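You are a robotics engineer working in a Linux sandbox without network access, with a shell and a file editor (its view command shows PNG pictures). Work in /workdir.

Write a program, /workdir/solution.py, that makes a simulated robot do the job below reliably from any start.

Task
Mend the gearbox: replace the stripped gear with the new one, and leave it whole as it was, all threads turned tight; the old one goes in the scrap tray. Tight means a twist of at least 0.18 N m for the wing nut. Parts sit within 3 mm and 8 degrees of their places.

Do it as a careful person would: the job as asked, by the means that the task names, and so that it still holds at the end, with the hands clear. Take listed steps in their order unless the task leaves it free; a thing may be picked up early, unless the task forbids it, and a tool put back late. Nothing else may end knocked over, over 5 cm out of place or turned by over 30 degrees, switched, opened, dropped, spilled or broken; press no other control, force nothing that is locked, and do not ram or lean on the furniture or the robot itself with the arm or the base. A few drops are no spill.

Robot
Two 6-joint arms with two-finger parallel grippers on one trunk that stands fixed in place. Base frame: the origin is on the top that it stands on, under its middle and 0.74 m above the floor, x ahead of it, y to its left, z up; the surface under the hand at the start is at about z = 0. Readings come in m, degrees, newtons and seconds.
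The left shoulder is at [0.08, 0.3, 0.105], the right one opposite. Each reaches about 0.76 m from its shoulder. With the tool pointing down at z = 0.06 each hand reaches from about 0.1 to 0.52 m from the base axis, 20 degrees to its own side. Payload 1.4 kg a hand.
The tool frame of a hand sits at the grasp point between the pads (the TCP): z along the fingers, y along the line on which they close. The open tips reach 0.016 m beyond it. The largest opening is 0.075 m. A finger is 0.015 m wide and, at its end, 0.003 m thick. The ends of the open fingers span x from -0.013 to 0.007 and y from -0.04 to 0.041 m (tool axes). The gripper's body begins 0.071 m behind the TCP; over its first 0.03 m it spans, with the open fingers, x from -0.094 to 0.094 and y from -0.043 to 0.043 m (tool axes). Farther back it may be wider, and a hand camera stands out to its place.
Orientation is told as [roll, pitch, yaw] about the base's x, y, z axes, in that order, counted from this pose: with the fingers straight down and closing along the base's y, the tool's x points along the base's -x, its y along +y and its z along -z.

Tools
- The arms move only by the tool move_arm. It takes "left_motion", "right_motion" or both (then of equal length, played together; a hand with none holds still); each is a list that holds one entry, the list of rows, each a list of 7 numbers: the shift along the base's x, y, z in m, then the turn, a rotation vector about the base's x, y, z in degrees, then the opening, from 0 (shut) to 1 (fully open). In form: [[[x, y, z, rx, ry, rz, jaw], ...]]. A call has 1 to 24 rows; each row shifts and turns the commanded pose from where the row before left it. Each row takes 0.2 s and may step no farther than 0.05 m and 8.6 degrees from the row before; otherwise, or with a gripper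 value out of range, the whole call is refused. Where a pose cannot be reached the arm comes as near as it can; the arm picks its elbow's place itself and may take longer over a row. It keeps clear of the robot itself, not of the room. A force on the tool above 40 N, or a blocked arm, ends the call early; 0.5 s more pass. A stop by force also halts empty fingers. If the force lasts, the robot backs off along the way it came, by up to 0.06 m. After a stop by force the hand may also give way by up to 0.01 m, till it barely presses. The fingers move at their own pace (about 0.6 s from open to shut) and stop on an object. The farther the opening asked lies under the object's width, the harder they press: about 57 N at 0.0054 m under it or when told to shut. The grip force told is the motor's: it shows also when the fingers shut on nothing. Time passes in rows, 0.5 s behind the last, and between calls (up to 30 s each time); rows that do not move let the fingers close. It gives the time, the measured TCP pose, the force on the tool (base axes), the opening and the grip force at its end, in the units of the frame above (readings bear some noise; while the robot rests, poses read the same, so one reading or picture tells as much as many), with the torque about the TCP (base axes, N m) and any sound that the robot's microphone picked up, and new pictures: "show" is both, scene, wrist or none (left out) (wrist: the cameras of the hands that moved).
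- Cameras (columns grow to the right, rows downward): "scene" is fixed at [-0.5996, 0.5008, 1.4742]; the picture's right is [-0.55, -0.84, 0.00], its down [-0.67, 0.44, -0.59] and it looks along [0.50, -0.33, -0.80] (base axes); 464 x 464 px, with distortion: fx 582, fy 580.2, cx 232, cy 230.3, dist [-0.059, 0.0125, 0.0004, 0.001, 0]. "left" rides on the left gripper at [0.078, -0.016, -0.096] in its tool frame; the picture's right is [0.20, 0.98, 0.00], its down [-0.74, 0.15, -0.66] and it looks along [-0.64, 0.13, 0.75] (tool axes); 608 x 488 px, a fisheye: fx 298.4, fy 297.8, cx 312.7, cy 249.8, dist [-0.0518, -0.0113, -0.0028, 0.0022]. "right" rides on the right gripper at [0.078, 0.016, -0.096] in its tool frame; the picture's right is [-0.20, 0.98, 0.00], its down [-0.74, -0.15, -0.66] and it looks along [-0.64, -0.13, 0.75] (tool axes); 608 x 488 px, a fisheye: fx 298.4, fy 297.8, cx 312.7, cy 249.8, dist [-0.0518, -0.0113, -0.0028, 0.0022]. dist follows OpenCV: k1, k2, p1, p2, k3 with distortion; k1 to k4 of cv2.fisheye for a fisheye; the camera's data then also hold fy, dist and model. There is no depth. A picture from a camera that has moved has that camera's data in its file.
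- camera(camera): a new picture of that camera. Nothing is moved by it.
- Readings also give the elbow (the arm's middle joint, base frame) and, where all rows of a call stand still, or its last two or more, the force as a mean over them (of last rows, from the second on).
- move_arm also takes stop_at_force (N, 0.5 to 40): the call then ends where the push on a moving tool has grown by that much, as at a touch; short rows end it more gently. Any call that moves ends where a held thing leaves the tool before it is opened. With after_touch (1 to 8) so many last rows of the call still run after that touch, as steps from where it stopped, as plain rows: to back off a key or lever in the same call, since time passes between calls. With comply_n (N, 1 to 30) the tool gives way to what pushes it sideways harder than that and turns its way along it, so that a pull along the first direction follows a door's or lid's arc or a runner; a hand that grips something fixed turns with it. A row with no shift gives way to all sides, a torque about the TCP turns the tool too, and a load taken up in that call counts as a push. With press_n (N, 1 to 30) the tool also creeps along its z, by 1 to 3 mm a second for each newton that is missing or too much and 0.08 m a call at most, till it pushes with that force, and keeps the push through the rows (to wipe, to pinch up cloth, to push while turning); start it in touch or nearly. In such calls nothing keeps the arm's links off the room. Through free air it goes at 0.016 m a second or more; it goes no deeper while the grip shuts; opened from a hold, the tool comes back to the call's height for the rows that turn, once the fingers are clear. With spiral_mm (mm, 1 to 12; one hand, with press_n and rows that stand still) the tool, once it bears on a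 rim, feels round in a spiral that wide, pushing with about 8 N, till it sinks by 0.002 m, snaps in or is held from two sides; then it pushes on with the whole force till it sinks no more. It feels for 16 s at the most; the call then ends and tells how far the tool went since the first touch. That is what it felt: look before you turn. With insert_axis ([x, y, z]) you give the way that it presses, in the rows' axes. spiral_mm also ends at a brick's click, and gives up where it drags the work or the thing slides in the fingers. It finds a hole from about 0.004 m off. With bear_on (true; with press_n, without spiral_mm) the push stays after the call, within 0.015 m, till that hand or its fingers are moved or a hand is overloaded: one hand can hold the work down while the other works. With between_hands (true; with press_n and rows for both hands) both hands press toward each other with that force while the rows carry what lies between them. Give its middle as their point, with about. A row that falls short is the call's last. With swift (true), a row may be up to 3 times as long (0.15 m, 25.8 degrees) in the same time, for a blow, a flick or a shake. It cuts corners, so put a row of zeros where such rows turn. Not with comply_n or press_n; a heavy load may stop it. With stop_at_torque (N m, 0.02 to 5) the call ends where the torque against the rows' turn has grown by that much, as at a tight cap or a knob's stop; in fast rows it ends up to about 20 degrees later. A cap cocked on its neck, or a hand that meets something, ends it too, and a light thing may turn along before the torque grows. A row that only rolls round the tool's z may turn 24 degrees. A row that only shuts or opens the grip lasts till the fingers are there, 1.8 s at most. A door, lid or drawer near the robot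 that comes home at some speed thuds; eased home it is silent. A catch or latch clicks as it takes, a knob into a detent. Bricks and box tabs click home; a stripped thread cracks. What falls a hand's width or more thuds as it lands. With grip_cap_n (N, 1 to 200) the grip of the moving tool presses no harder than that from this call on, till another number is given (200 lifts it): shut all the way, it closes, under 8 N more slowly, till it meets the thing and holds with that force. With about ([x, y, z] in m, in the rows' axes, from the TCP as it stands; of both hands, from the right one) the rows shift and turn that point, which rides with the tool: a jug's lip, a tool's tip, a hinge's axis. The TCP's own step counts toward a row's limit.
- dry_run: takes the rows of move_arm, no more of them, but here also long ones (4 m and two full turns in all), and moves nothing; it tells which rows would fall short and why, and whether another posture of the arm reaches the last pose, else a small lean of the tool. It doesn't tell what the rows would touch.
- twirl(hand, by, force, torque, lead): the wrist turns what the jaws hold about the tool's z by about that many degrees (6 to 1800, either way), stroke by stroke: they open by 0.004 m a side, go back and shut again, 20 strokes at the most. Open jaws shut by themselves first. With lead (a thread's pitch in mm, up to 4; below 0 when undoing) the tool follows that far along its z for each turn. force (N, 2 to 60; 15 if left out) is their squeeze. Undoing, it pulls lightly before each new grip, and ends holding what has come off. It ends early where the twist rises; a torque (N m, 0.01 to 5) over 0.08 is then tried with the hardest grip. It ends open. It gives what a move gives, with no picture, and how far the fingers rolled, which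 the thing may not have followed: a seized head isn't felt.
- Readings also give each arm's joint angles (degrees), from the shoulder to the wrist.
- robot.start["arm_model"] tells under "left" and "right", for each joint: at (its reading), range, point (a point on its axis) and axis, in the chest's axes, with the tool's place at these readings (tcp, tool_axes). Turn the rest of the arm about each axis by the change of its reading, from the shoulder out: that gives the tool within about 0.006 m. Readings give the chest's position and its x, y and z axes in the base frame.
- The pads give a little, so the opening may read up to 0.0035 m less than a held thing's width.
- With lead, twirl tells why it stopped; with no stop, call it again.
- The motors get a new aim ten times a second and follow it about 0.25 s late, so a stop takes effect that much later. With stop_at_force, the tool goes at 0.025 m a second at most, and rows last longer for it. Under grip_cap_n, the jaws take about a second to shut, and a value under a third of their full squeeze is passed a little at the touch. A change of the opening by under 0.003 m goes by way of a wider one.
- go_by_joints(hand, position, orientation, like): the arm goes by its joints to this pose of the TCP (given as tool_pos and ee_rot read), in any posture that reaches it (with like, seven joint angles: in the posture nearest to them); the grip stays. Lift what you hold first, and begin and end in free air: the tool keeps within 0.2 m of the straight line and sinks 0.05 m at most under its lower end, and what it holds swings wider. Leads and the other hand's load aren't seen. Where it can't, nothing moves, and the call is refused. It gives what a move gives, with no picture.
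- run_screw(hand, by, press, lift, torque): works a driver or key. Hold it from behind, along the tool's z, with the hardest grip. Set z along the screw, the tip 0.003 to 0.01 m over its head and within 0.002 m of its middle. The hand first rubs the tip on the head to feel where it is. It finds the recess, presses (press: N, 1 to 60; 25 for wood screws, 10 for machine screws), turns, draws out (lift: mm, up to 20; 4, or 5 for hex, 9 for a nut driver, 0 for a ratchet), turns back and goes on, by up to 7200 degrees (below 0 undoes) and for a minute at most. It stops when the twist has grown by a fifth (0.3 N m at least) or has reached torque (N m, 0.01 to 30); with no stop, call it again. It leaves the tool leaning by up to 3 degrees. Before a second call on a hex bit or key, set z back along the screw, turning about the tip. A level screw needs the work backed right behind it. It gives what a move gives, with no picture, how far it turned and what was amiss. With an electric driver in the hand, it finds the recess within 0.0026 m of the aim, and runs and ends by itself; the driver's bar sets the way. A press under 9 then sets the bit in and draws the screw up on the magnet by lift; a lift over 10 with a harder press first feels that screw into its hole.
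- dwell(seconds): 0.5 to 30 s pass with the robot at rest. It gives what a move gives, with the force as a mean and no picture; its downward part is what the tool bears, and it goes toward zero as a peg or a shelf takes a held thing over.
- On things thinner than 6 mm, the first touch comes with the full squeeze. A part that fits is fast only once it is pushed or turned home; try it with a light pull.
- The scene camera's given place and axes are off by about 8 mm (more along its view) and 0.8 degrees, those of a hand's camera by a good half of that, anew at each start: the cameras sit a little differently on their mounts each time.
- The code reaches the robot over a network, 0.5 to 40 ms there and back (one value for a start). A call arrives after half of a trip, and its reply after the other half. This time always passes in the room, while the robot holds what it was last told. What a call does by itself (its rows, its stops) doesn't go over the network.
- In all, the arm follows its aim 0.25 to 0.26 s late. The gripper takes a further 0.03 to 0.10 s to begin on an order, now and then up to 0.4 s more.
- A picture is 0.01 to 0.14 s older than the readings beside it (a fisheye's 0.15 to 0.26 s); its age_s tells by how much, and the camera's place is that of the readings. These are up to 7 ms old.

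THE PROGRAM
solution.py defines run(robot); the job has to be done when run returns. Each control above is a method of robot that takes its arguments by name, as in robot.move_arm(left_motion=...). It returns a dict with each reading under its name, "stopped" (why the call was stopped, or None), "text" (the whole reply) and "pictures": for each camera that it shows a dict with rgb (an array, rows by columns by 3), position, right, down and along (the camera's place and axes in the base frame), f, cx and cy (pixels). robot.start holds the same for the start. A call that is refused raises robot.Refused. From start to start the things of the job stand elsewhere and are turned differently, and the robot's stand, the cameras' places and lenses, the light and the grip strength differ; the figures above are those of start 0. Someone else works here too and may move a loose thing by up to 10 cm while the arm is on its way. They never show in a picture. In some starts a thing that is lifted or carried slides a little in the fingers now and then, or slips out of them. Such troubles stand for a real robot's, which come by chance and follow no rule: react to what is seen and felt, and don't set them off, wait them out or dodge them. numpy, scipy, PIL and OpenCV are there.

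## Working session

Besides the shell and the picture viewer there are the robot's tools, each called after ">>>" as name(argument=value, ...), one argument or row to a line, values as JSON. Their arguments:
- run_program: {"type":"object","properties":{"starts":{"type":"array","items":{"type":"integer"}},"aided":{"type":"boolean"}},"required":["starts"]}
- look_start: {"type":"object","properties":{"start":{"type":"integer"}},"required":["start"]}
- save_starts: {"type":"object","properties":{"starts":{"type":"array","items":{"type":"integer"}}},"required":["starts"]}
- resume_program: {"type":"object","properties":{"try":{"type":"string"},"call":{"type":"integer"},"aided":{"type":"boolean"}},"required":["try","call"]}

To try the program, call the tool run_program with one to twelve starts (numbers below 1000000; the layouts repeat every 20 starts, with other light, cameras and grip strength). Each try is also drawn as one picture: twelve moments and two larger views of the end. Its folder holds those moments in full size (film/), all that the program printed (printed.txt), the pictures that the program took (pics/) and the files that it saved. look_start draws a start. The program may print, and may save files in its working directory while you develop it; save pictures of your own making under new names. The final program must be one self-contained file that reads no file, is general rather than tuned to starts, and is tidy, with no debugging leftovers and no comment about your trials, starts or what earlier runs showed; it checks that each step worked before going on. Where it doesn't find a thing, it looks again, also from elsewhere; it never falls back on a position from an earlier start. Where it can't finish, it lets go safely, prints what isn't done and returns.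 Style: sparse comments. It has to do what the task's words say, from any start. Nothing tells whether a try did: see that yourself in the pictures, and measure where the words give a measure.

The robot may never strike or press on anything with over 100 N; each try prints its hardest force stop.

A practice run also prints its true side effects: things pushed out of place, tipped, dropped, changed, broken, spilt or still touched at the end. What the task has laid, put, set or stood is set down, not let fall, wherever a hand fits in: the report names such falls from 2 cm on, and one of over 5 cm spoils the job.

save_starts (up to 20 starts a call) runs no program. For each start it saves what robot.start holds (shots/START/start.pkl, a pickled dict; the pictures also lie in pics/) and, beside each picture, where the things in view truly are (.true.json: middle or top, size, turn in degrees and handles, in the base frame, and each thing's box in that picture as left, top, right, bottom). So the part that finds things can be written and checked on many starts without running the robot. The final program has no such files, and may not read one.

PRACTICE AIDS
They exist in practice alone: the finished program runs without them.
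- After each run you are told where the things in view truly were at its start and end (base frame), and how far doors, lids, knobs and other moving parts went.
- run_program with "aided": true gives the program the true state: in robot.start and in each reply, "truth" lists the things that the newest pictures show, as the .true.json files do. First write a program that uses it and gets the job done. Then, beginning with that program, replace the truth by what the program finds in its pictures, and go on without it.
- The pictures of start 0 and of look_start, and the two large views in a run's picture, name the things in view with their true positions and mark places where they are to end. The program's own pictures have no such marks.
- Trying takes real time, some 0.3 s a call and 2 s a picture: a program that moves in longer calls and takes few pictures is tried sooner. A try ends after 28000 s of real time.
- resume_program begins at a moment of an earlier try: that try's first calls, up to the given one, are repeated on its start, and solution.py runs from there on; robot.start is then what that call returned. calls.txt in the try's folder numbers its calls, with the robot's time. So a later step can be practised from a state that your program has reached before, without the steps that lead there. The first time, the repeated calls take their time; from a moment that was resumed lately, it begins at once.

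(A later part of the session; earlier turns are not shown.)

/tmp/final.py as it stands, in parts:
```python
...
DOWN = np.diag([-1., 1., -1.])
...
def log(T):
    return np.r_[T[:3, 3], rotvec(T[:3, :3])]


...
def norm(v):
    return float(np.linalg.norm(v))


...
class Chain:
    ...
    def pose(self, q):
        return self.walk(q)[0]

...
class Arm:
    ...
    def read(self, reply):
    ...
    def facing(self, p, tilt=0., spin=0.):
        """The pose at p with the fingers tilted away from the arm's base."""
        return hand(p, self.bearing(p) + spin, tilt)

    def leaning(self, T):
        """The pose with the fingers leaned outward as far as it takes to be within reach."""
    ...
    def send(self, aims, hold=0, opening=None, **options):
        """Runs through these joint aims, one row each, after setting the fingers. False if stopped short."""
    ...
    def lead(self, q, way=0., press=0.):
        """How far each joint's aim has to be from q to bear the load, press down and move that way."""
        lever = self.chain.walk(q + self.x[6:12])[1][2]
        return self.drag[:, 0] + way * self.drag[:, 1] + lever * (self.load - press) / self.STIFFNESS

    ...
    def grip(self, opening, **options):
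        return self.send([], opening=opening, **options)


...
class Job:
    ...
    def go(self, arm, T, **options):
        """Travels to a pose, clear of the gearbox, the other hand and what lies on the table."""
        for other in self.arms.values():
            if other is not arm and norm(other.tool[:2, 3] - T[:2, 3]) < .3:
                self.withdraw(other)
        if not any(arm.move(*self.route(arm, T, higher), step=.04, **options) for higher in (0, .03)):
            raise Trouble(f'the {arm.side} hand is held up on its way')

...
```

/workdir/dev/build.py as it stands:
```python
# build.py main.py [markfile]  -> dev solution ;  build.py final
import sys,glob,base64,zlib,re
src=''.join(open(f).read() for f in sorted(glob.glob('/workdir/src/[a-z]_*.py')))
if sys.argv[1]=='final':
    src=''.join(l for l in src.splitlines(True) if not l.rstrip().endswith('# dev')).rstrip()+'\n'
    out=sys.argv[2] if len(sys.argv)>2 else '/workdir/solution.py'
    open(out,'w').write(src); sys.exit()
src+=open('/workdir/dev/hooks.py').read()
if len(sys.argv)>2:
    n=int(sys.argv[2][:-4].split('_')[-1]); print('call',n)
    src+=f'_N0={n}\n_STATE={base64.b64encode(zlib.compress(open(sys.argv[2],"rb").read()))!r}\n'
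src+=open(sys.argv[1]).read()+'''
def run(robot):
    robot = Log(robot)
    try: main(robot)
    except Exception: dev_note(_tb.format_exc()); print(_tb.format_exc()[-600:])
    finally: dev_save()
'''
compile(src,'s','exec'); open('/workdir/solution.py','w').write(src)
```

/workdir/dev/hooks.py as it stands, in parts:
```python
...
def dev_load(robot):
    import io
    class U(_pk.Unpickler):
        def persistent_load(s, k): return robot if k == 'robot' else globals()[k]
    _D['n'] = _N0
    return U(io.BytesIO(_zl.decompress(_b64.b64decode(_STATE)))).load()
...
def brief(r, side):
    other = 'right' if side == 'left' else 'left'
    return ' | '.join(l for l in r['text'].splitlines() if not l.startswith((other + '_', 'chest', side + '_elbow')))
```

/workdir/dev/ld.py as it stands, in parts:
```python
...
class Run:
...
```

View /tmp/m.png

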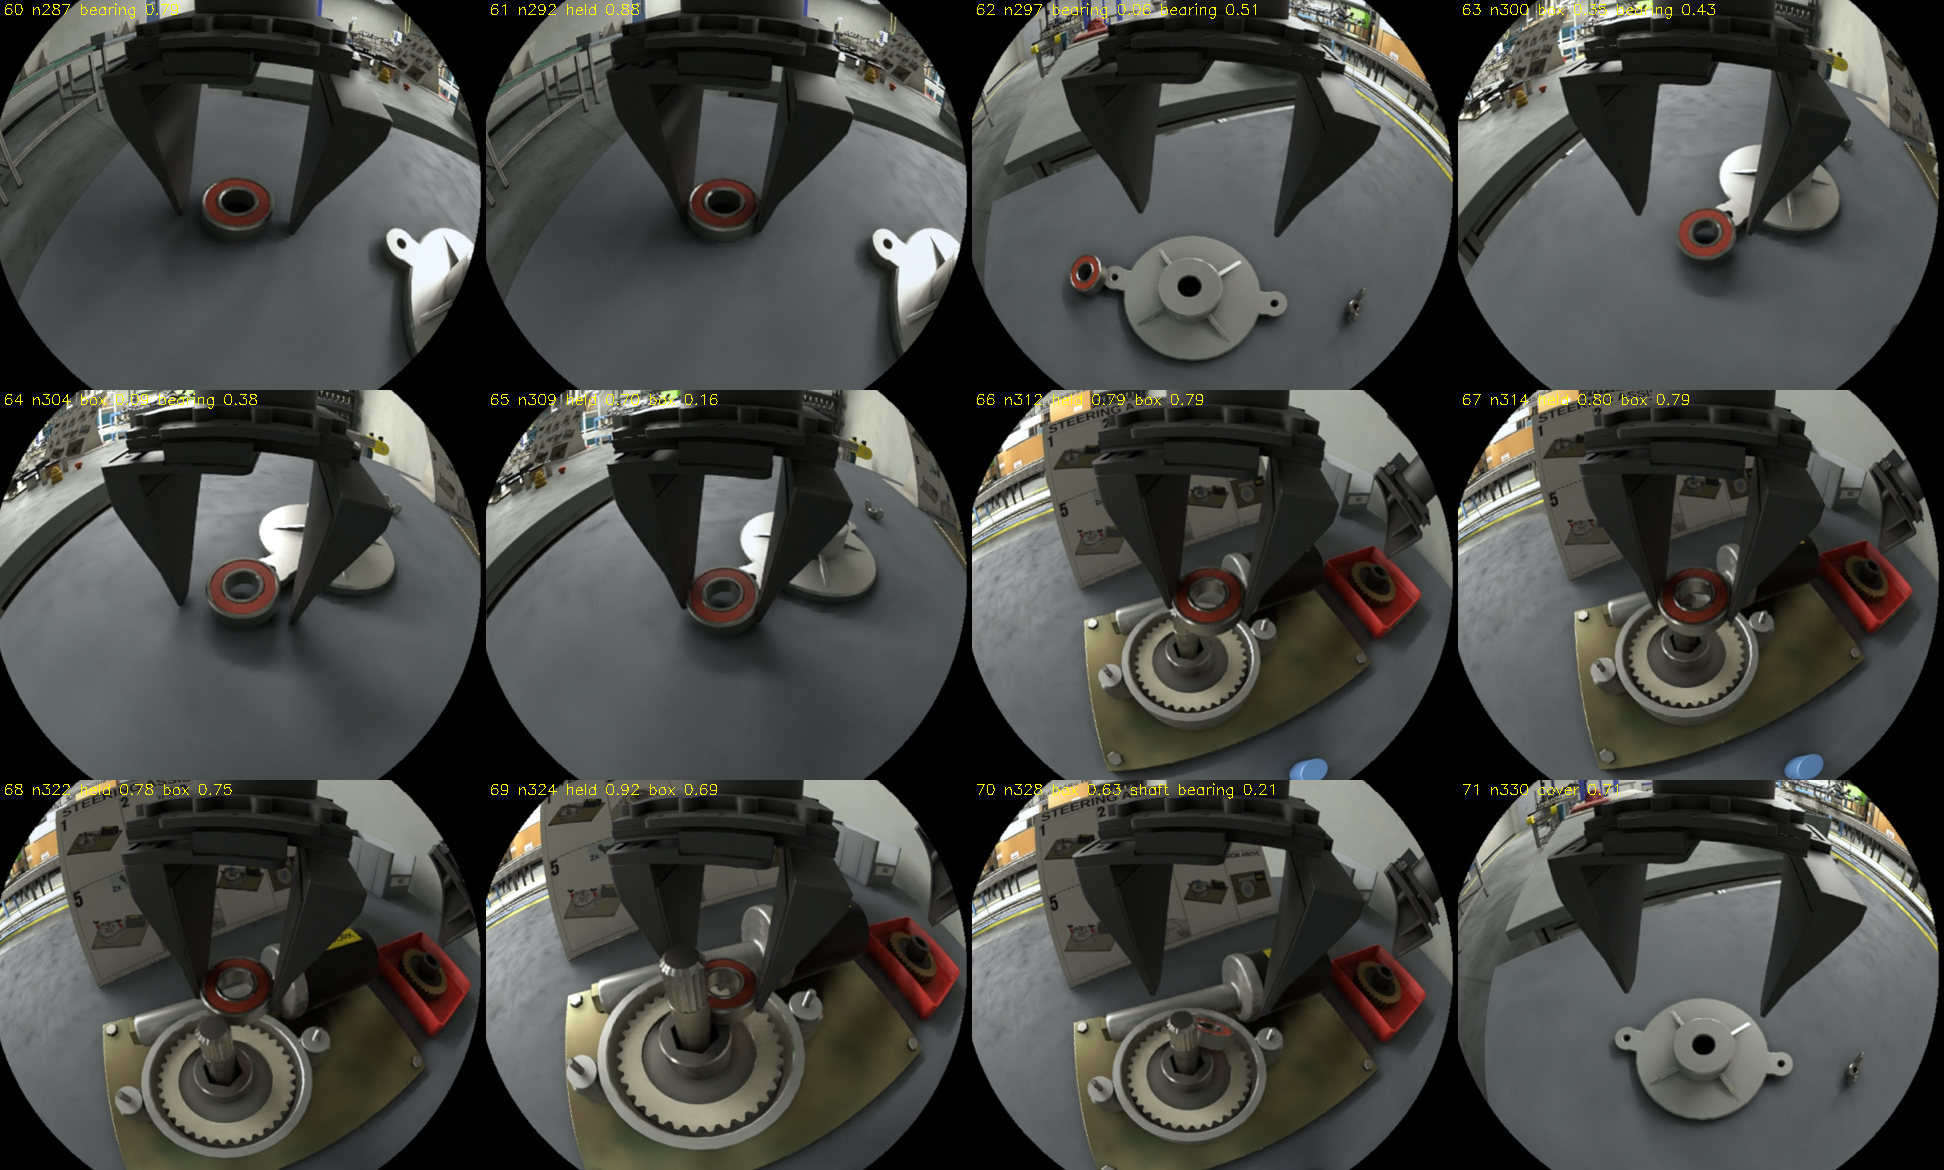

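```bash
cd /workdir; python - <<'E'
exec(open('dev/ld.py').read())
R=Run('028_start115')
for n in (293,294,295,296):
    name,kw,r=R.log[n]
    print(n,name,{k:(np.array(v[0]).round(4) if 'motion' in k else v) for k,v in kw.items()})
    print(r['text'] if n==294 else {k:v for k,v in r.items() if k.startswith('left') or k in('stopped','time_s')})
E
grep -l LOST runs/02[78]*/dev.txt | while read f; do n=$(grep LOST $f | head -1 | cut -d' ' -f1); echo $f $n; awk -v a=$n '$1>=a-1 && $1<=a+24 && $2=="move"' $f | cut -c1-130; done
```

```text
293 move_arm {'left_motion': array([[ 0.0007, -0.0004,  0.0154,  0.3425, -0.1233,  0.1063,  0.    ],
       [ 0.0001, -0.0002,  0.0084, -0.0094,  0.0007, -0.0001,  0.    ],
       [ 0.0001, -0.0002,  0.0085, -0.0082,  0.0005,  0.    ,  0.    ],
       [ 0.0002,  0.0035,  0.0082,  0.881 , -0.0397, -0.0061,  0.    ],
       [ 0.    ,  0.    ,  0.    ,  0.    ,  0.    ,  0.    ,  0.    ],
       [ 0.    ,  0.    ,  0.    ,  0.    ,  0.    ,  0.    ,  0.    ],
       [ 0.    ,  0.    ,  0.    ,  0.    ,  0.    ,  0.    ,  0.    ]])}
{'stopped': None, 'time_s': 474.2, 'left_tool_pos': [0.0726, 0.5542, 0.0523], 'left_ee_rot': [0.9, -4.7, 91.5], 'left_force': [-0.5, -1.5, -3.2], 'left_mean force': [-0.42, -0.74, -3.14], 'left_moment': [0.03, -0.04, 0.0], 'left_width': 0.0391, 'left_grasp_force': 50.7, 'left_joint angles': [-87.1, 3.8, 0.0, 116.8, 54.8, 91.2, 4.4], 'left_elbow': [0.0619, 0.3372, 0.3682], "left joints allow a turn about the tool's z of": [130.0, -120.0]}
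294 move_arm {'left_motion': array([[ 0.0025, -0.0056,  0.0091, -2.3307,  0.1058,  0.1881,  0.    ],
       [ 0.0294,  0.0054, -0.0007,  0.7718, -0.1282, -6.0872,  0.    ],
       [ 0.0295, -0.0014, -0.0004, -0.0735, -0.0299, -6.1409,  0.    ],
       [ 0.0293, -0.0053, -0.0007, -0.2268,  0.024 , -6.1403,  0.    ],
       [ 0.0303, -0.0098,  0.0025, -0.6228, -0.4981, -6.1847,  0.    ],
       [ 0.0275, -0.0114,  0.0047, -0.185 ,  0.0885, -6.7554,  0.    ],
       [ 0.0271, -0.0143,  0.0047, -0.101 , -0.0031, -6.1396,  0.    ],
       [ 0.0253, -0.017 ,  0.0048, -0.0771,  0.0319, -6.7545,  0.    ],
       [ 0.024 , -0.0201,  0.0048, -0.0946,  0.0038, -6.1377,  0.    ],
       [ 0.0219, -0.0228,  0.0049, -0.0913,  0.0071, -6.1366,  0.    ],
       [ 0.0195, -0.0253,  0.005 , -0.0879,  0.0104, -6.1354,  0.    ],
       [ 0.0169, -0.0275,  0.005 , -0.0841,  0.0135, -6.1341,  0.    ],
       [ 0.014 , -0.0295,  0.0051, -0.08  ,  0.0165, -6.1327,  0.    ],
       [ 0.0108, -0.0311,  0.0051, -0.0756,  0.0193, -6.1313,  0.    ],
       [ 0.0075, -0.0324,  0.0052, -0.0709,  0.0219, -6.1299,  0.    ],
       [ 0.004 , -0.0334,  0.0052, -0.0657,  0.0243, -6.1285,  0.    ],
       [-0.0004, -0.0338,  0.0054, -0.0297,  0.23  , -6.0867,  0.    ],
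       [-0.0022, -0.0149,  0.0103,  0.675 ,  0.1319, -2.9994,  0.    ],
       [-0.    , -0.0193,  0.0099, -0.7897, -0.2817, -3.1341,  0.    ],
       [-0.005 , -0.0347, -0.    , -0.2173, -0.4701, -6.1556,  0.    ],
       [-0.0108, -0.0335,  0.0003, -0.0401,  0.0229, -6.1231,  0.    ],
       [-0.014 , -0.0328,  0.0005, -0.0944, -0.1008, -6.0421,  0.    ],
       [ 0.0005, -0.0003, -0.0001, -0.0643, -0.1176,  0.0799,  0.    ],
       [ 0.    ,  0.    ,  0.    ,  0.    ,  0.    ,  0.    ,  0.    ]])}
time_s: 476.7
left_tool_pos: [0.2556, 0.5135, 0.0794]
left_ee_rot: [0.2, -4.3, 52.2]
left_force: [1.8, 3.8, 0.4]
left_moment: [-0.21, -0.08, 0.08]
left_width: 0.0
left_grasp_force: 38.8
left_joint angles: [-47.9, 10.2, 0.0, 103.2, 62.3, 90.5, 4.3]
left_elbow: [0.1051, 0.3501, 0.3649]
right_tool_pos: [0.3739, -0.219, 0.0967]
right_ee_rot: [3.0, -27.1, 16.8]
right_force: [1.2, 0.3, -0.8]
right_moment: [0.02, -0.02, 0.01]
right_width: 0.0564
right_grasp_force: 0.0
right_joint angles: [12.5, -3.2, 0.0, 115.6, 40.7, 85.1, -3.9]
right_elbow: [0.0651, -0.299, 0.369]
left joints allow a turn about the tool's z of: [130.0, -120.0]
chest position: [-0.0, -0.0003, 0.105]
chest axes: [[1.0, -0.0002, 0.0], [0.0002, 1.0, 0.0], [0.0, 0.0, 1.0]]
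stopped in row 10 (left hand): the held thing left the tool; the commanded pose is now the measured one
295 move_arm {'left_motion': array([[0. , 0. , 0. , 0. , 0. , 0. , 0.8]])}
{'stopped': None, 'time_s': 477.9, 'left_tool_pos': [0.2481, 0.5174, 0.0758], 'left_ee_rot': [0.4, -3.9, 53.7], 'left_force': [1.8, 2.6, 0.2], 'left_mean force': [2.17, 3.31, 1.1], 'left_moment': [-0.06, -0.01, -0.03], 'left_width': 0.0598, 'left_grasp_force': 0.1, 'left_joint angles': [-49.4, 10.2, 0.0, 104.1, 61.8, 90.7, 4.3], 'left_elbow': [0.1041, 0.3512, 0.365], "left joints allow a turn about the tool's z of": [130.0, -120.0]}
296 move_arm {'left_motion': array([[ 0.    ,  0.    ,  0.    ,  0.    ,  0.    ,  0.    ,  1.    ],
       [-0.013 , -0.    , -0.0034, -1.7928,  1.3409,  2.4766,  1.    ],
       [ 0.0014, -0.0072,  0.0233, -3.9125,  2.9646, -0.8058,  1.    ],
       [ 0.0112,  0.0046,  0.02  , -1.0625,  0.6329, -0.8623,  1.    ],
       [ 0.005 ,  0.0058, -0.0018,  1.4175, -1.189 , -0.0253,  1.    ],
       [ 0.    ,  0.    ,  0.    ,  0.    ,  0.    ,  0.    ,  1.    ],
       [ 0.    ,  0.    ,  0.    ,  0.    ,  0.    ,  0.    ,  1.    ],
       [ 0.    ,  0.    ,  0.    ,  0.    ,  0.    ,  0.    ,  1.    ]])}
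{'stopped': None, 'time_s': 480.3, 'left_tool_pos': [0.2512, 0.5176, 0.1149], 'left_ee_rot': [0.7, 1.5, 54.1], 'left_force': [-2.6, -3.6, -2.6], 'left_mean force': [-3.75, -3.06, -2.26], 'left_moment': [0.06, 0.0, -0.05], 'left_width': 0.0748, 'left_grasp_force': 0.0, 'left_joint angles': [-49.1, 14.9, 0.0, 90.3, 76.4, 90.5, 4.9], 'left_elbow': [0.1172, 0.3661, 0.3602], "left joints allow a turn about the tool's z of": [130.0, -110.0]}
runs/027_start105/dev.txt 214
216 move 4 [-0.33  0.53  0.13 -0.87  0.04 -0.46] [ 0.8  4.9 -4.4  0.2 -0.2 -0.1] [-1.7, -2.1, -1.8] 
218 move 4 [ 0.16  0.54  0.6  -0.82  0.09 -0.1 ] [ 2.1  0.6 -5.7 -0.1  0.3 -0.3] [2.9, 1.7, 2.2] 
221 move 7 [-0.18  0.15  0.62 -0.58  0.34  0.02] [-1.4  2.2 -3.7  0.3  0.3  0.3] [0.0, 0.0, 1.7] 
223 move 4 [ 0.1   0.44 -0.28  0.12 -0.2  -0.1 ] [ 0.8 -1.2 -1.3 -0.3  0.2 -0.3] [0.1, 0.3, 1.5] 
224 move 4 [ 0.13  1.08  0.63 -1.29 -0.1  -0.1 ] [ 0.6 -1.2 -9.1 -0.2  0.3 -0.3] [2.9, 0.8, 11.5] 
229 move 4 [-0.04 -0.68 -0.22  0.19  0.02 -0.11] [ 0.8  0.7  4.7  0.2 -0.7 -0.1] [0.3, -0.7, -2.9] 
231 move 18 [ 0.57  0.65 -1.42  0.99 -0.29 -0.02] [ 6.5  0.5  2.1 -0.4 -0.2 -0.9] [0.0, 1.0, 1.8] 
233 move 6 [ 0.62  0.86  0.73 -1.49 -0.24 -0.01] [ 6.7 -0.4 -9.1 -0.1 -0.3 -0.9] [-0.7, 0.2, 7.2] 
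236 move 5 [ 0.08 -0.79 -0.31 -0.11 -0.01 -0.05] [ 1.3  2.3  6.   1.2 -0.3 -0.2] [0.1, -0.8, -3.2] 
runs/027_start106/dev.txt 264
263 move 4 [ 0.08  0.28 -0.41 -0.27  0.02 -0.04] [ 3.3 -0.7  0.8 -0.  -0.4 -0.2] [-1.0, 0.5, -7.7] 
266 move 4 [ 0.14  0.95 -1.52  2.24 -0.45  1.4 ] [-4.6 -1.7  3.2  0.4  1.9  1.5] [-3.2, 3.1, -2.0] 
269 move 6 [ 0.7   1.44 -0.63  1.46  0.72  1.22] [-4.9 -1.  -2.2  1.1  2.4  0.6] [3.5, -2.1, 2.1] 
271 move 6 [-0.78 -0.26 -0.3   1.18 -0.99  0.14] [-3.9  1.   3.1 -1.   0.8  1.2] [-3.1, -0.1, -2.6] 
274 move 6 [ 1.68  0.36  0.76 -0.17  1.31  1.34] [-3.2 -2.7 -4.2  1.2  1.4 -0.5] [3.0, 0.4, 2.3] 
276 move 5 [ 1.39 -0.8   0.05 -0.17  0.94  0.97] [ 1.5 -2.   1.9  1.1 -0.7 -0.6] [0.2, 1.3, 2.3] 
283 move 4 [-0.07  0.32 -0.11 -0.58  0.03  0.1 ] [ 2.9  0.7 -0.4  0.1 -0.4  0.2] [0.1, 0.0, -7.9] 
284 move 15 [-1.83  2.15 -3.49  1.55 -1.06 -1.21] [14.2  1.1  2.  -0.2  1.   0.9] [-3.6, 6.0, -8.5] 
286 move 3 [-0.45  1.18 -1.74  0.06 -0.24 -0.61] [ 6.6 -3.8  0.1 -0.5 -0.1 -0.1] [-2.5, 3.3, -6.9] 
runs/027_start107/dev.txt 245
247 move 3 [-0.   -0.1  -0.01  0.36  0.21  0.07] [-0.5 -1.7  0.7 -0.4 -0.  -0.1] [4.8, 4.3, 2.4] 
249 move 3 [ 0.08 -0.16 -0.31  0.25 -0.11 -0.01] [-1.   0.5  2.5  0.3 -0.1  0.1] [0.4, 0.4, -2.2] 
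251 move 7 [ 0.05  0.14 -0.56  0.31 -0.01 -0.11] [ 0.5  1.2  1.6  0.1 -0.1  0.2] [-0.5, 0.2, 1.5] 
256 move 13 [ 0.01  0.47  0.62 -0.77  0.01 -0.03] [ 1.5  1.8 -6.  -0.3  0.2  0. ] [-4.7, -6.9, -10.2] 
258 move 14 [ 0.14  0.36  0.64 -0.69 -0.33 -0.21] [ 0.5  1.7 -4.5  0.3  0.3  0.5] [3.6, 0.1, -2.0] 
261 move 5 [ 0.34 -0.15 -0.04  0.06 -0.01  0.09] [ 0.2  2.1  0.9  0.  -0.2  0.4] [0.1, -0.1, -2.0] 
263 move 6 [ 0.19  0.44  0.94 -1.19 -0.16  0.01] [-0.6  1.8 -6.   0.2  0.2  0.3] [1.5, -1.8, 3.9] 
266 move 5 [ 0.09  0.2  -0.2   0.26  0.03  0.04] [-0.2  0.5  0.1 -0.   0.3  0.1] [0.1, 1.1, -2.0] 
268 move 16 [ 0.22  0.59 -0.36 -0.06  0.5   0.08] [ 2.  -0.6 -1.4  0.6 -0.  -0.2] [-4.8, 1.3, -3.6] 
runs/027_start109/dev.txt 214
216 move 3 [-0.02  0.23  0.52 -0.23 -0.38 -0.1 ] [-1.1 -0.4 -3.8 -0.   0.7 -0.2] [3.6, -2.7, 2.6] 
218 move 3 [ 0.03 -0.6   0.52 -0.39  0.06  0.09] [-0.6  0.2  1.5 -0.2 -0.5  0.1] [-5.3, 3.1, -2.6] 
220 move 6 [-0.17  0.02 -0.67  0.56 -0.05 -0.01] [ 1.4  0.7  2.9 -0.1 -0.1  0.2] [4.7, -3.6, 2.0] 
225 move 9 [-0.05  0.54 -1.32  0.64 -0.13 -0.04] [ 1.7 -1.3  2.1 -0.2  0.   0. ] [-5.3, 3.8, -3.8] 
229 move 25 [ 0.96 -0.31  0.41  0.19 -0.28  0.96] [ 8.6 -3.1  0.2 -0.3 -0.3 -0.3] [0.3, -1.2, 1.6] 
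231 move 7 [ 0.96  0.54  1.07 -1.5  -0.26  0.82] [ 8.6 -1.1 -7.3 -0.1 -0.3 -0.5] [-1.7, 1.7, 8.2] 
234 move 5 [ 0.3   0.02 -0.08 -0.2   0.07  0.21] [ 2.1  1.3  0.1  0.3  0.1 -0.2] [1.1, 0.8, -2.1] 
237 move 21 [-0.51 -0.42  1.73 -0.96  0.5  -0.34] [ 6.2 -5.2 -4.5 -0.7 -0.4 -0.5] [-6.0, -6.7, -3.4] 
runs/027_start110/dev.txt 247
249 move 3 [ 0.34  0.1  -0.5   0.31 -0.1  -0.06] [-1.8  2.5  1.6  0.1  0.   0.5] [1.4, -0.6, 1.3] 
251 move 3 [-0.07 -0.19  0.32 -0.08 -0.08  0.06] [-0.5 -0.9 -0.2  0.   0.1 -0.1] [1.5, 0.0, -1.5] 
253 move 8 [ 0.02  0.27 -0.04 -0.07 -0.07 -0.05] [-0.   0.5 -1.5 -0.1  0.2  0.1] [0.6, 0.5, 2.1] 
257 move 13 [ 0.01  0.2   0.24 -0.47 -0.1   0.07] [ 0.8  1.4 -2.3  0.1  0.1 -0.1] [-4.6, -3.6, -8.1] 
259 move 14 [-0.13 -0.17  0.53 -0.37 -0.61 -0.22] [-0.6  1.2 -1.7  0.6 -0.2  0.2] [4.5, -1.0, -2.7] 
262 move 5 [-0.03 -0.14 -0.36 -0.06  0.29 -0.08] [ 2.  -1.7  2.2 -0.5 -0.5 -0. ] [-1.0, 0.0, -2.9] 
264 move 6 [-0.04  0.77  0.31 -0.84  0.19 -0.04] [ 0.7 -1.1 -5.  -0.2  0.3 -0.1] [2.0, 0.8, 2.2] 
267 move 5 [ 0.03  0.24 -0.16  0.48  0.08  0.02] [-1.3  0.2 -0.4  0.1  0.6 -0. ] [0.2, -0.3, -1.5] 
269 move 11 [ 0.11  0.29  0.13 -0.35  0.5   0.39] [ 1.3  0.  -1.9  0.5 -0.3  0.4] [0.6, 0.4, 1.8] 
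runs/028_start115/dev.txt 294
293 move 4 [-0.12  0.39 -0.49  0.5  -0.04 -0.01] [-0.6  0.1  0.4 -0.5 -0.   0.2] [-0.5, -1.5, -3.2] 
296 move 4 [ 1.05  1.57 -2.62  1.73 -0.4  -0.37] [ 9.1 -2.8  3.2 -0.9  0.2 -1.9] [-2.6, -3.6, -2.6] 
299 move 12 [ 1.3   0.43 -0.44  0.51  0.11  0.73] [ 8.2 -3.2 -0.1 -0.6  0.3 -1. ] [2.4, 3.5, 0.6] 
301 move 4 [ 0.54 -0.48 -0.01  0.38 -0.09  0.58] [ 3.5 -2.6  2.4  0.  -0.1 -0.1] [-1.0, 1.1, 2.2] 
302 move 3 [ 0.32  0.36  0.93 -1.32 -0.49 -0.02] [ 3.5 -1.6 -5.9 -0.1 -0.5 -0.5] [-0.9, 2.1, 10.7] 
310 move 4 [ 0.   -0.23 -0.75 -0.03  0.01  0.  ] [ 1.6  4.3  4.3  1.  -0.4  0. ] [0.8, -0.9, -3.0] 
311 move 21 [-2.33  1.89 -2.85  0.58 -0.47 -2.43] [19.2 12.4  0.  -0.4 -0.   0.4] [-4.3, 4.0, -3.8] 
313 move 4 [-1.03  1.88 -3.46  0.76  0.01 -1.48] [13.9  2.8  2.3 -0.3 -0.6 -0.3] [-3.6, 2.2, -1.8] 
```

```bash
cd /workdir; ls runs/028_start115/*.pkl; cat > exp/sync.py <<'E'
def main(robot):
    J=dev_load(robot); A=J.arms['left']
    A.held=None; A.load=0.
    A.grip(.06)
    q=A.q+A.lead(A.q); T=A.chain.pose(q)
    e=Rotation.from_matrix(T[:3,:3]@DOWN.T).as_euler('xyz',degrees=True)
    print('ask',T[:3,3],e, np.degrees(q))
    r=robot.go_by_joints(hand='left',position=T[:3,3].tolist(),orientation=e.tolist(),like=A.reply['left_joint angles'])
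    print(brief(r,'left'))
    A.aim,A.q_aim=T,q; A.read(r)
    A.send([],3); print(brief(A.reply,'left'))
    for p,z in [((-.1,.42),.12),((-.22,.46),.06),((0,0),.15),((-.22,.46),.1),((0,0),.15)]:
        J.go(A,A.leaning(A.facing(np.r_[p,z])))
    print(open('dev.txt').read())
E
python dev/build.py exp/sync.py runs/028_start115/mark_lost_294.pkl
```

```text
runs/028_start115/log.pkl
runs/028_start115/mark_fail_359.pkl
runs/028_start115/mark_lost_294.pkl
runs/028_start115/mark_s0_32.pkl
runs/028_start115/mark_s1_51.pkl
runs/028_start115/mark_s2_118.pkl
runs/028_start115/mark_s3_185.pkl
runs/028_start115/mark_s4_204.pkl
runs/028_start115/mark_s5_222.pkl
runs/028_start115/mark_s6_244.pkl
runs/028_start115/mark_s7_277.pkl
runs/028_start115/mark_s8_328.pkl
call 294
```

>>> resume_program(
  try="028_start115",
  call=294,
)

```text
start 115: the program ran to its end; ended at 501 s after 8 calls; force stops 0; side effects: none; picture: runs/029_start115/film.png
truly, at the start (base frame, m): new gear middle [0.287, 0.319, 0.018], turned 177.0 degrees; gearbox cover middle [0.36, 0.1, 0.072], turned -90.0 degrees; wing nut middle [0.36, 0.173, 0.073], turned -90.0 degrees; wing nut middle [0.36, 0.027, 0.073], turned -90.0 degrees; spline cap middle [0.36, 0.1, 0.108], turned -90.0 degrees; scrap tray top [0.37, -0.22, 0.004], turned -90.0 degrees; scrap tray middle [0.37, -0.22, 0.015], turned -90.0 degrees; parts bin middle [0.715, -0.43, 0.063], turned -88.0 degrees; leaflet middle [0.684, 0.042, 0.133], turned -78.0 degrees
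truly, at the end (base frame, m): new gear middle [0.36, 0.1, 0.051], turned 150.0 degrees; shaft bearing middle [0.14, 0.564, 0.01], turned 20.0 degrees; gearbox cover middle [0.227, 0.513, 0.016], turned -34.0 degrees; wing nut middle [0.223, 0.13, 0.01], turned 103.0 degrees; wing nut middle [0.354, 0.419, 0.01], turned -148.0 degrees; spline cap middle [0.211, 0.042, 0.016], turned -116.0 degrees; stripped gear middle [0.377, -0.218, 0.022], turned -127.0 degrees; scrap tray top [0.37, -0.22, 0.004], turned -90.0 degrees; scrap tray middle [0.37, -0.22, 0.015], turned -90.0 degrees; leaflet middle [0.684, 0.042, 0.133], turned -78.0 degrees; parts bin middle [0.715, -0.43, 0.063], turned -88.0 degrees
ask [0.2466 0.5189 0.0764] [ 0.6935 -4.6822 53.6995] [-49.6081   9.6511 104.5625  61.157   91.0258   4.0776]
time_s: 479.1 | left_tool_pos: [0.2473, 0.5182, 0.076] | left_ee_rot: [0.4, -4.0, 53.9] | left_force: [1.3, 0.8, 0.6] | left_moment: [-0.04, -0.02, 0.04] | left_width: 0.0598 | left_grasp_force: 0.1 | left_joint angles: [-49.6, 10.2, 0.0, 104.1, 61.7, 90.7, 4.3]
time_s: 480.3 | left_tool_pos: [0.2472, 0.5182, 0.076] | left_ee_rot: [0.4, -4.0, 53.9] | left_force: [1.6, 1.3, 0.7] | left_mean force: [1.34, 1.39, 0.33] | left_moment: [-0.01, 0.04, 0.0] | left_width: 0.0598 | left_grasp_force: 0.0 | left_joint angles: [-49.6, 10.2, 0.0, 104.1, 61.7, 90.7, 4.3] | left joints allow a turn about the tool's z of: [130.0, -120.0]
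298 move 4 [ 0.1   0.23 -0.44  0.59 -0.29  0.06] [ 0.8 -1.7  0.9 -0.5  0.1 -0.1] [-2.9, -2.6, -2.3] 
299 move 7 [ 0.39  0.19 -0.11  0.13 -0.25  0.43] [ 3.6 -1.3 -0.4 -0.3 -0.2 -0. ] [2.2, 3.5, 0.6] 
300 move 21 [-0.17  0.15  0.05  0.45  0.43 -0.02] [-0.2  3.6 -1.   0.8  0.3  0.3] [-5.6, 3.2, -3.5] 
301 move 21 [ 0.07 -0.31  0.4  -0.28 -0.87 -0.01] [ 3.  -1.6 -0.2 -0.1 -1.  -0.1] [1.6, 4.8, 1.4] 
302 move 21 [-0.49  1.02 -1.64  1.05  0.28 -0.22] [4.4 3.7 0.6 0.6 0.3 0.5] [-4.6, 3.8, -3.3]
```

```bash
cd /workdir; cat > dev/slips.py <<'E'
import sys,glob,pickle,re,numpy as np
for d in sorted(sum([glob.glob(f'/workdir/runs/{a}_start*') for a in sys.argv[1:]],[])):
    try: L=open(d+'/dev.txt').read().splitlines()
    except: continue
    log=None
    for i,l in enumerate(L):
        if ' LOST ' in l:
            n=int(l.split()[0])
            if log is None: log=pickle.load(open(d+'/log.pkl','rb'))['log']
            step=[x for x in L[:i] if ' STEP ' in x][-1]
            name,kw,r=log[n]; side='left' if 'left_motion' in kw else 'right'
            k=n-1
            while k>0 and not (log[k][0]=='move_arm' and log[k][2][side+'_grasp_force']<10): k-=1
            k+=1
            while log[k][0]!='move_arm': k+=1
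            p0=np.array(log[k][2][side+'_tool_pos']); p1=np.array(r[side+'_tool_pos'])
            print(d[-12:],step[:40],'|',l[:60],'| dt %.1f'%(r['time_s']-log[k][2]['time_s']),'dz %.0f dxy %.0f'%((p1-p0)[2]*1e3,np.linalg.norm((p1-p0)[:2])*1e3),r['text'].splitlines()[-1][:22],len(kw[side+'_motion'][0]))
E
python dev/slips.py 027 028
```

```text
027_start105 204 STEP 4 take off the bearing 356.6 | 214 LOST bearing [0.0579 0.4069 0.0721] -0.323, 0.368] | dt 7.6 dz -15 dxy 398 stopped in row 17 (lef 24
027_start106 250 STEP 6 fit the new gear 421.4 | 264 LOST new gear [0.037  0.1694 0.1457] 0181, -0.296, 0.362 | dt 4.3 dz 106 dxy 116 stopped in row 8 (left 16
027_start107 235 STEP 5 scrap the stripped gear 393.1 | 245 LOST stripped gear [0.0019 0.001  0.1189] 1 | dt 3.9 dz 49 dxy 2 chest axes: [[1.0, 0.0 16
027_start109 205 STEP 4 take off the bearing 341.5 | 214 LOST bearing [-0.0007  0.001   0.111 ] _grasp_force: 0.1 | dt 3.1 dz 25 dxy 2 chest axes: [[1.0, 0.0 12
027_start109 289 STEP 7 fit the bearing 454.4 | 304 LOST bearing [-0.2827  0.4891  0.0506] ow: [0.0479, -0.3 | dt 2.7 dz 33 dxy 2 stopped in row 7 (left 7
027_start110 237 STEP 5 scrap the stripped gear 404.4 | 247 LOST stripped gear [ 0.0017 -0.0042  0.1837] [0.1401, -0 | dt 4.1 dz 112 dxy 4 stopped in row 16 (rig 16
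028_start115 277 STEP 7 fit the bearing 452.0 | 294 LOST bearing [-0.1063  0.4175  0.0819] 0.0651, -0.299, 0 | dt 4.6 dz 61 dxy 188 stopped in row 10 (lef 24
```

```bash
cd /workdir; for p in "new gear" bearing cover cap "first wing nut" "second wing nut"; do echo -n "$p: "; grep -h "fit shaft $p" runs/02[478]_start*/dev.txt | sed "s/.*fit shaft $p //" | awk '{printf "%s/%s ",$1,$2}' | tr ' ' '\n' | sort -n | tr '\n' ' '; echo; done; cat exp/drop.py; cat src/b_see.py
```

```text
new gear: 0.64/111 0.64/112 0.65/112 0.68/110 0.68/112 0.68/113 0.68/113 0.69/110 0.69/111 0.69/112 0.7/111 0.7/112 0.7/112 0.7/113 0.71/110 0.71/111 0.71/112 0.73/111 0.73/111 0.74/111 0.74/113 0.75/110 0.75/110 0.75/110 0.75/112 0.75/113 0.76/111 0.76/112 0.76/113 0.77/113 0.78/111 0.79/110 0.8/110 0.8/111 0.82/111 0.83/113 
bearing: 0.21/160 0.74/161 0.75/161 0.76/160 0.76/161 0.76/161 0.76/161 0.76/161 0.77/161 0.78/160 0.78/162 0.78/163 0.79/160 0.79/160 0.79/161 0.79/161 0.79/161 0.79/162 0.79/162 0.79/163 0.79/163 0.79/163 0.8/161 0.8/162 0.8/162 0.8/162 0.8/162 0.81/161 0.81/163 0.82/161 0.82/163 0.83/162 0.84/162 0.84/162 0.85/162 0.86/162 0.89/164 
cover: 0.55/354 0.55/355 0.55/360 0.56/348 0.56/352 0.56/354 0.57/344 0.57/345 0.57/345 0.57/345 0.57/346 0.57/347 0.58/347 0.58/347 0.58/348 0.58/348 0.58/357 0.59/342 0.59/344 0.59/345 0.59/348 0.59/350 0.59/352 0.59/353 0.6/347 0.6/360 0.61/341 0.61/344 0.62/362 0.63/345 0.64/364 0.64/370 0.65/348 0.69/364 0.71/371 
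cap: 0.66/124 0.67/125 0.76/124 0.77/124 0.78/124 0.79/124 0.8/124 0.82/124 0.84/124 0.85/124 0.86/125 0.87/124 0.87/124 0.87/124 0.87/124 0.87/124 0.88/124 0.88/124 0.88/124 0.88/125 0.89/124 0.89/124 0.89/124 0.89/124 0.89/124 0.89/124 0.89/124 0.89/125 0.89/125 0.9/124 0.9/124 0.9/124 0.9/125 0.91/124 0.92/125 
first wing nut: 0.46/159 0.49/150 0.51/152 0.53/152 0.55/151 0.55/160 0.58/158 0.58/162 0.6/153 0.6/156 0.62/151 0.62/152 0.62/161 0.63/159 0.63/161 0.64/150 0.64/152 0.64/155 0.64/157 0.64/157 0.65/150 0.65/151 0.65/152 0.65/155 0.65/155 0.65/165 0.66/151 0.66/152 0.67/153 0.68/151 0.68/153 0.68/153 0.68/166 0.71/152 0.71/152 
second wing nut: 0.33/154 0.34/152 0.34/152 0.35/152 0.35/152 0.36/152 0.36/152 0.38/151 0.4/154 0.41/152 0.55/163 0.57/159 0.58/160 0.58/162 0.59/162 0.6/159 0.6/165 0.61/159 0.61/162 0.63/160 0.66/154 0.68/151 0.68/152 0.69/152 0.7/152 0.71/150 0.71/152 0.71/154 0.73/150 0.75/153 0.75/154 0.75/170 0.76/151 0.76/153 0.8/153 
import random
def main(robot):
    J=Job(robot); J.stage=0; J.begin(); dev_mark('s0',J)
    rng=random.Random(int(abs(robot.start['left_tool_pos'][0])*1e4)+SEED)
    raw=robot._r; armed={}
    class Dropper:
        def __getattr__(s,k): return getattr(raw,k)
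        def move_arm(s,**kw):
            for A in J.arms.values():
                key=A.side+'_motion'
                if key in kw and A.held and armed.get('on') and len(kw[key][0])>=9 and A.carried[2,3]>.02 and not any(k.startswith('stop') for k in kw):
                    rows=[list(r) for r in kw[key][0]]
                    if norm(np.sum(rows,0)[:2])<.05: continue
                    k=rng.randrange(0,len(rows)-5)
                    for r in rows[k:k+2]: r[6]=min(1,(A.width+.014)/.075)
                    kw[key]=[rows]; armed['on']=False; dev_note('DROP',A.held.name,k,len(rows))
            return raw.move_arm(**kw)
    robot._r=Dropper()
    try:
        for k,(name,part,leave) in list(enumerate(J.steps()))[:UNTIL]:
            dev_note('STEP',k,name,_D.get('time')); armed['on']=k in DROPS
            J.handle(part,leave); J.stage=k+1; dev_mark(f's{k+1}',J)
        dev_note('DONE'); print('DONE')
    except Trouble as e:
        dev_note('FAIL',e,_tb.format_exc()); print('FAIL',e)
        dev_mark('fail',J)
        for A in J.arms.values(): A.snap()
    J.stand_down()
SEED=0; UNTIL=2; DROPS=(0,1)
# ---------------------------------------------------------------- pictures

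class View:
    """A picture with its lens; T is the camera's pose in the world once that is known."""

    def __init__(self, data):
        self.rgb = np.ascontiguousarray(data['rgb'])
        R = Rotation.from_matrix(np.array([data['right'], data['down'], data['along']], float).T).as_matrix()
        self.T = frame(R, data['position'])
        self.f = np.array([data['f'], data.get('fy', data['f'])])
        self.c = np.array([data['cx'], data['cy']], float)
        self.k = np.r_[data.get('dist', []), np.zeros(5)]
        self.fisheye = data.get('model') == 'fisheye'
        h, w = self.rgb.shape[:2]
        self.blind, self.busy = np.ones((h, w), np.uint8), None
        self.blind[4:-4, 4:-4] = 0
        if self.fisheye:
            v, u = np.mgrid[:h, :w]
            self.blind[np.hypot(u - w / 2, v - h / 2) > w / 2 - 14] = 1
        self.smooth = cv2.GaussianBlur(self.rgb.astype(np.float32), (0, 0), .6)
        self.tones = self.smooth @ np.array([[1 / 3, .5, .7], [1 / 3, .5, -.7], [1 / 3, -1, 0]], np.float32)

    def pixels(self, X):
        """Pixels of points given in the camera's frame."""
        k = self.k
        if self.fisheye:
            r = np.hypot(X[..., 0], X[..., 1]) + 1e-12
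            t = np.minimum(np.arctan2(r, X[..., 2]), 1.5)
            t2 = t * t
            m = X[..., :2] * (t * (1 + t2 * (k[0] + t2 * (k[1] + t2 * (k[2] + t2 * k[3])))) / r)[..., None]
        else:
            z = np.maximum(X[..., 2], 1e-3)
            x, y = X[..., 0] / z, X[..., 1] / z
            r2 = np.minimum(x * x + y * y, 1.5)
            g = 1 + r2 * (k[0] + r2 * (k[1] + r2 * k[4]))
            m = np.stack([x * g + 2 * k[2] * x * y + k[3] * (r2 + 2 * x * x),
                          y * g + k[2] * (r2 + 2 * y * y) + 2 * k[3] * x * y], -1)
        return m * self.f + self.c

    def project(self, X):
        return self.pixels(apply(inv(self.T), X))

    def sample(self, image, uv):
        flat = uv.reshape(-1, 2).astype(np.float32)
        rows = np.resize(flat, (len(flat) // 1024 + 1, 1024, 2))
        out = cv2.remap(image, rows, None, cv2.INTER_LINEAR, borderMode=cv2.BORDER_REPLICATE)
        return out.reshape(-1, *image.shape[2:])[:len(flat)].reshape(*uv.shape[:-1], *image.shape[2:])

    def shows(self, uv):
        h, w = self.blind.shape
        return self.blind[np.clip(uv[..., 1], 0, h - 1).astype(int), np.clip(uv[..., 0], 0, w - 1).astype(int)] == 0

    def block(self, X, grow=3):
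        """Blinds the picture behind the convex body with these corners, given in the camera's frame."""
        t = np.linspace(0, .5, 5)[:, None, None, None]
        hull = cv2.convexHull(self.pixels(X[:, None] * t + X[None] * (1 - t)).reshape(-1, 2).round().astype(np.int32))
        cv2.fillConvexPoly(self.blind, hull, 1)
        cv2.polylines(self.blind, [hull], True, 1, 2 * grow)


def segment(a, b, step=.001, sense=None):
    a, b = np.array(a, float), np.array(b, float)
    n = max(6, int(norm(b - a) / step))
    return a + (b - a) * (np.arange(n)[:, None] + .5) / n, np.tile((b - a) / norm(b - a), (n, 1)), sense


def outline(corners, step=.001, sense=None):
    return [segment(a, b, step, sense) for a, b in zip(corners, np.roll(corners, -1, 0))]


def slab(box, bottom, top, eye, sense):
    """The silhouette of a flat box."""
    (x0, x1), (y0, y1) = box
    rim, out = np.array([(x0, y0), (x1, y0), (x1, y1), (x0, y1)]), []
    for a, b in zip(rim, np.roll(rim, -1, 0)):
        z = bottom if np.array([b[1] - a[1], a[0] - b[0]]) @ (eye[:2] - a) > 0 else top
        out.append(segment([*a, z], [*b, z], .002, sense))
    return out


def circle(r, z, at=(0, 0), step=.0008, sense=None, arc=(0, 360)):
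    a = np.linspace(*arc, max(16, int((arc[1] - arc[0]) * DEG * r / step)), endpoint=False) * DEG
    return np.c_[at[0] + r * np.cos(a), at[1] + r * np.sin(a), z + 0 * a], np.c_[-np.sin(a), np.cos(a), 0 * a], sense


def moved(curves, T):
    return [(apply(T, X), D @ T[:3, :3].T, sense) for X, D, sense in curves]


class Drum:
    """A cylinder or cone about the z axis of frame T."""

    def __init__(self, r, z0, z1, T=np.eye(4), top=None):
        self.r0, self.r1, self.z0, self.z1, self.T = r, r if top is None else top, z0, z1, T

    def radius(self, z):
        return self.r0 + (self.r1 - self.r0) * (z - self.z0) / (self.z1 - self.z0)

    def hides(self, eye, X, margin):
        o = apply(inv(self.T), eye)
        d = apply(inv(self.T), X) - o
        dz = np.where(np.abs(d[:, 2]) < 1e-9, 1e-9, d[:, 2])
        a, b = (self.z0 - margin - o[2]) / dz, (self.z1 + margin - o[2]) / dz
        lo, hi = np.maximum(np.minimum(a, b), 0), np.minimum(np.maximum(a, b), 1)
        P = o + d * np.clip(-(d[:, :2] @ o[:2]) / ((d[:, :2] ** 2).sum(1) + 1e-12), lo, hi)[:, None]
        return (lo < hi) & (np.hypot(P[:, 0], P[:, 1]) < self.radius(np.clip(P[:, 2], self.z0, self.z1)) + margin)

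    def sides(self, eye, step=.001, sense=None):
        o = apply(inv(self.T), eye)
        ratio = self.radius(o[2]) / np.hypot(o[0], o[1])
        out = []
        for s in (1, -1) if abs(ratio) < .98 else ():
            a = np.arctan2(o[1], o[0]) + s * np.arccos(ratio)
            ends = [[r * np.cos(a), r * np.sin(a), z] for r, z in ((self.r0, self.z0), (self.r1, self.z1))]
            out.append(segment(*ends[::s], step, sense))
        return moved(out, self.T)


class Block:
    """The convex hull of some corners."""

    def __init__(self, corners):
        self.faces = ConvexHull(corners).equations

    def hides(self, eye, X, margin):
        normals = self.faces[:, :3]
        rate = (X - eye) @ normals.T
        rate = np.where(np.abs(rate) < 1e-12, 1e-12, rate)
        t = (margin - normals @ eye - self.faces[:, 3]) / rate
        return np.maximum(np.where(rate < 0, t, 0).max(1), 0) < np.minimum(np.where(rate > 0, t, 1).min(1), 1)


class Placed:
    """A shape at pose T."""

    def __init__(self, shape, T):
        self.shape, self.T = shape, T

    def curves(self, eye):
        return moved(self.shape.curves(apply(inv(self.T), eye)), self.T)

    def hides(self, eye, X, margin):
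        eye, X = apply(inv(self.T), eye), apply(inv(self.T), X)
        return np.any([solid.hides(eye, X, margin) for solid in self.shape.solids], 0)


def corners(xs, ys, zs):
    return np.array([[x, y, z] for x in xs for y in ys for z in zs], float)


class Edges:
    """The steps in the picture across the edges of a shape that stands at pose C in the camera's frame."""
    POOL = 5

    def __init__(self, view, shape, C, reach, others=()):
        curves = shape.curves(inv(C)[:3, 3])
        X, D = np.vstack([c[0] for c in curves]), np.vstack([c[1] for c in curves])
        curve = np.concatenate([np.full(len(c[0]), i) for i, c in enumerate(curves)])
        Xc = apply(C, X)
        uv = view.pixels(Xc)
        ok = view.shows(uv)
        for solid, margin in [(Placed(shape, C), -.0003), *((other, .0005) for other in others)]:
            ok[ok] = ~solid.hides(np.zeros(3), Xc[ok], margin)
        run = np.cumsum(np.r_[True, (curve[1:] != curve[:-1]) | (ok[1:] != ok[:-1])])[ok]
        X, D, Xc, uv, curve = X[ok], D[ok], Xc[ok], uv[ok], curve[ok]
        half = self.POOL // 2
        keep = np.arange(half, len(X) - half)
        keep = keep[run[keep - half] == run[keep + half]][::half]
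        self.count = len(keep)
        if not self.count:
            return
        along = view.pixels(apply(C, X + D * 1e-4)) - uv
        normal = np.c_[along[:, 1], -along[:, 0]] / (np.linalg.norm(along, axis=1)[:, None] + 1e-12)
        ds = .5 if reach < 7 else 1.
        s = np.arange(-reach - 2, reach + 2.1, ds)
        tones = uniform_filter1d(view.sample(view.tones, uv[:, None] + s[:, None] * normal[:, None]), self.POOL, 0)[keep]
        slope = gaussian_filter1d(tones, .7 / ds, axis=1, order=1, mode='nearest') / ds
        step = np.linalg.norm(slope, axis=2)
        self.X, self.uv, self.normal, self.curve = X[keep], uv[keep], normal[keep], curve[keep]
        for i, (_, _, sense) in enumerate(curves):
            if sense is not None:
                step[self.curve == i] = np.maximum(slope[self.curve == i] @ np.float32(sense), 0)
        a, b, c = step[:, :-2], step[:, 1:-1], step[:, 2:]
        self.offset = s[1:-1] + ds * np.clip(.5 * (a - c) / np.minimum(a - 2 * b + c, -1e-9), -.5, .5)
        peak = np.where((b > a) & (b >= c) & (np.abs(s[1:-1]) <= reach), b, 0) / (tones[:, 1:-1, 0] + 25)
        self.merit = peak ** 2 / (peak ** 2 + .02 ** 2) * np.sqrt(peak / (peak.max(1, keepdims=True) + 1e-9))
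        rate = np.stack([((view.pixels(Xc[keep] + e * 1e-5) - self.uv) * self.normal).sum(1) for e in C[:3, :3].T], 1)
        self.J = np.c_[rate, np.cross(self.X, rate)] / 1e-5

    def match(self, x, sigma):
        merit = self.merit / (1 + ((self.offset - (self.J @ x)[:, None]) / sigma) ** 2) ** 2
        best = np.arange(self.count), merit.argmax(1)
        return self.offset[best], merit[best]


class Fit:
    """Pulls a shape onto the picture's edges. In the camera's frame, C0 and cov tell where it is expected
    and others are what may hide it."""

    def __init__(self, view, shape, C0, cov, others=(), sigmas=(4, 2, 1.2, 1.2), start=None):
        prior = np.linalg.inv(cov)
        self.C, self.score, self.count, self.cov = C0 if start is None else start, 0., 0, cov
        for sigma in sigmas:
            edges = self.edges = Edges(view, shape, self.C, int(2 * sigma + 2), others)
            if edges.count < 6:
                self.score = 0.
                return
            x, x0 = np.zeros(6), log(inv(C0) @ self.C)
            for _ in range(6):
                offset, weight = edges.match(x, sigma)
                weight = weight * .3 / max(1, sigma / 2) ** 2
                self.info = edges.J.T @ (edges.J * weight[:, None])
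                x = np.linalg.solve(self.info + prior, edges.J.T @ (weight * offset) - prior @ x0)
            self.C = self.C @ exp(x)
            self.merit = edges.match(x, 1.2)[1]
            self.score, self.count = self.merit.mean(), edges.count
        self.cov = np.linalg.inv(self.info + prior)
```

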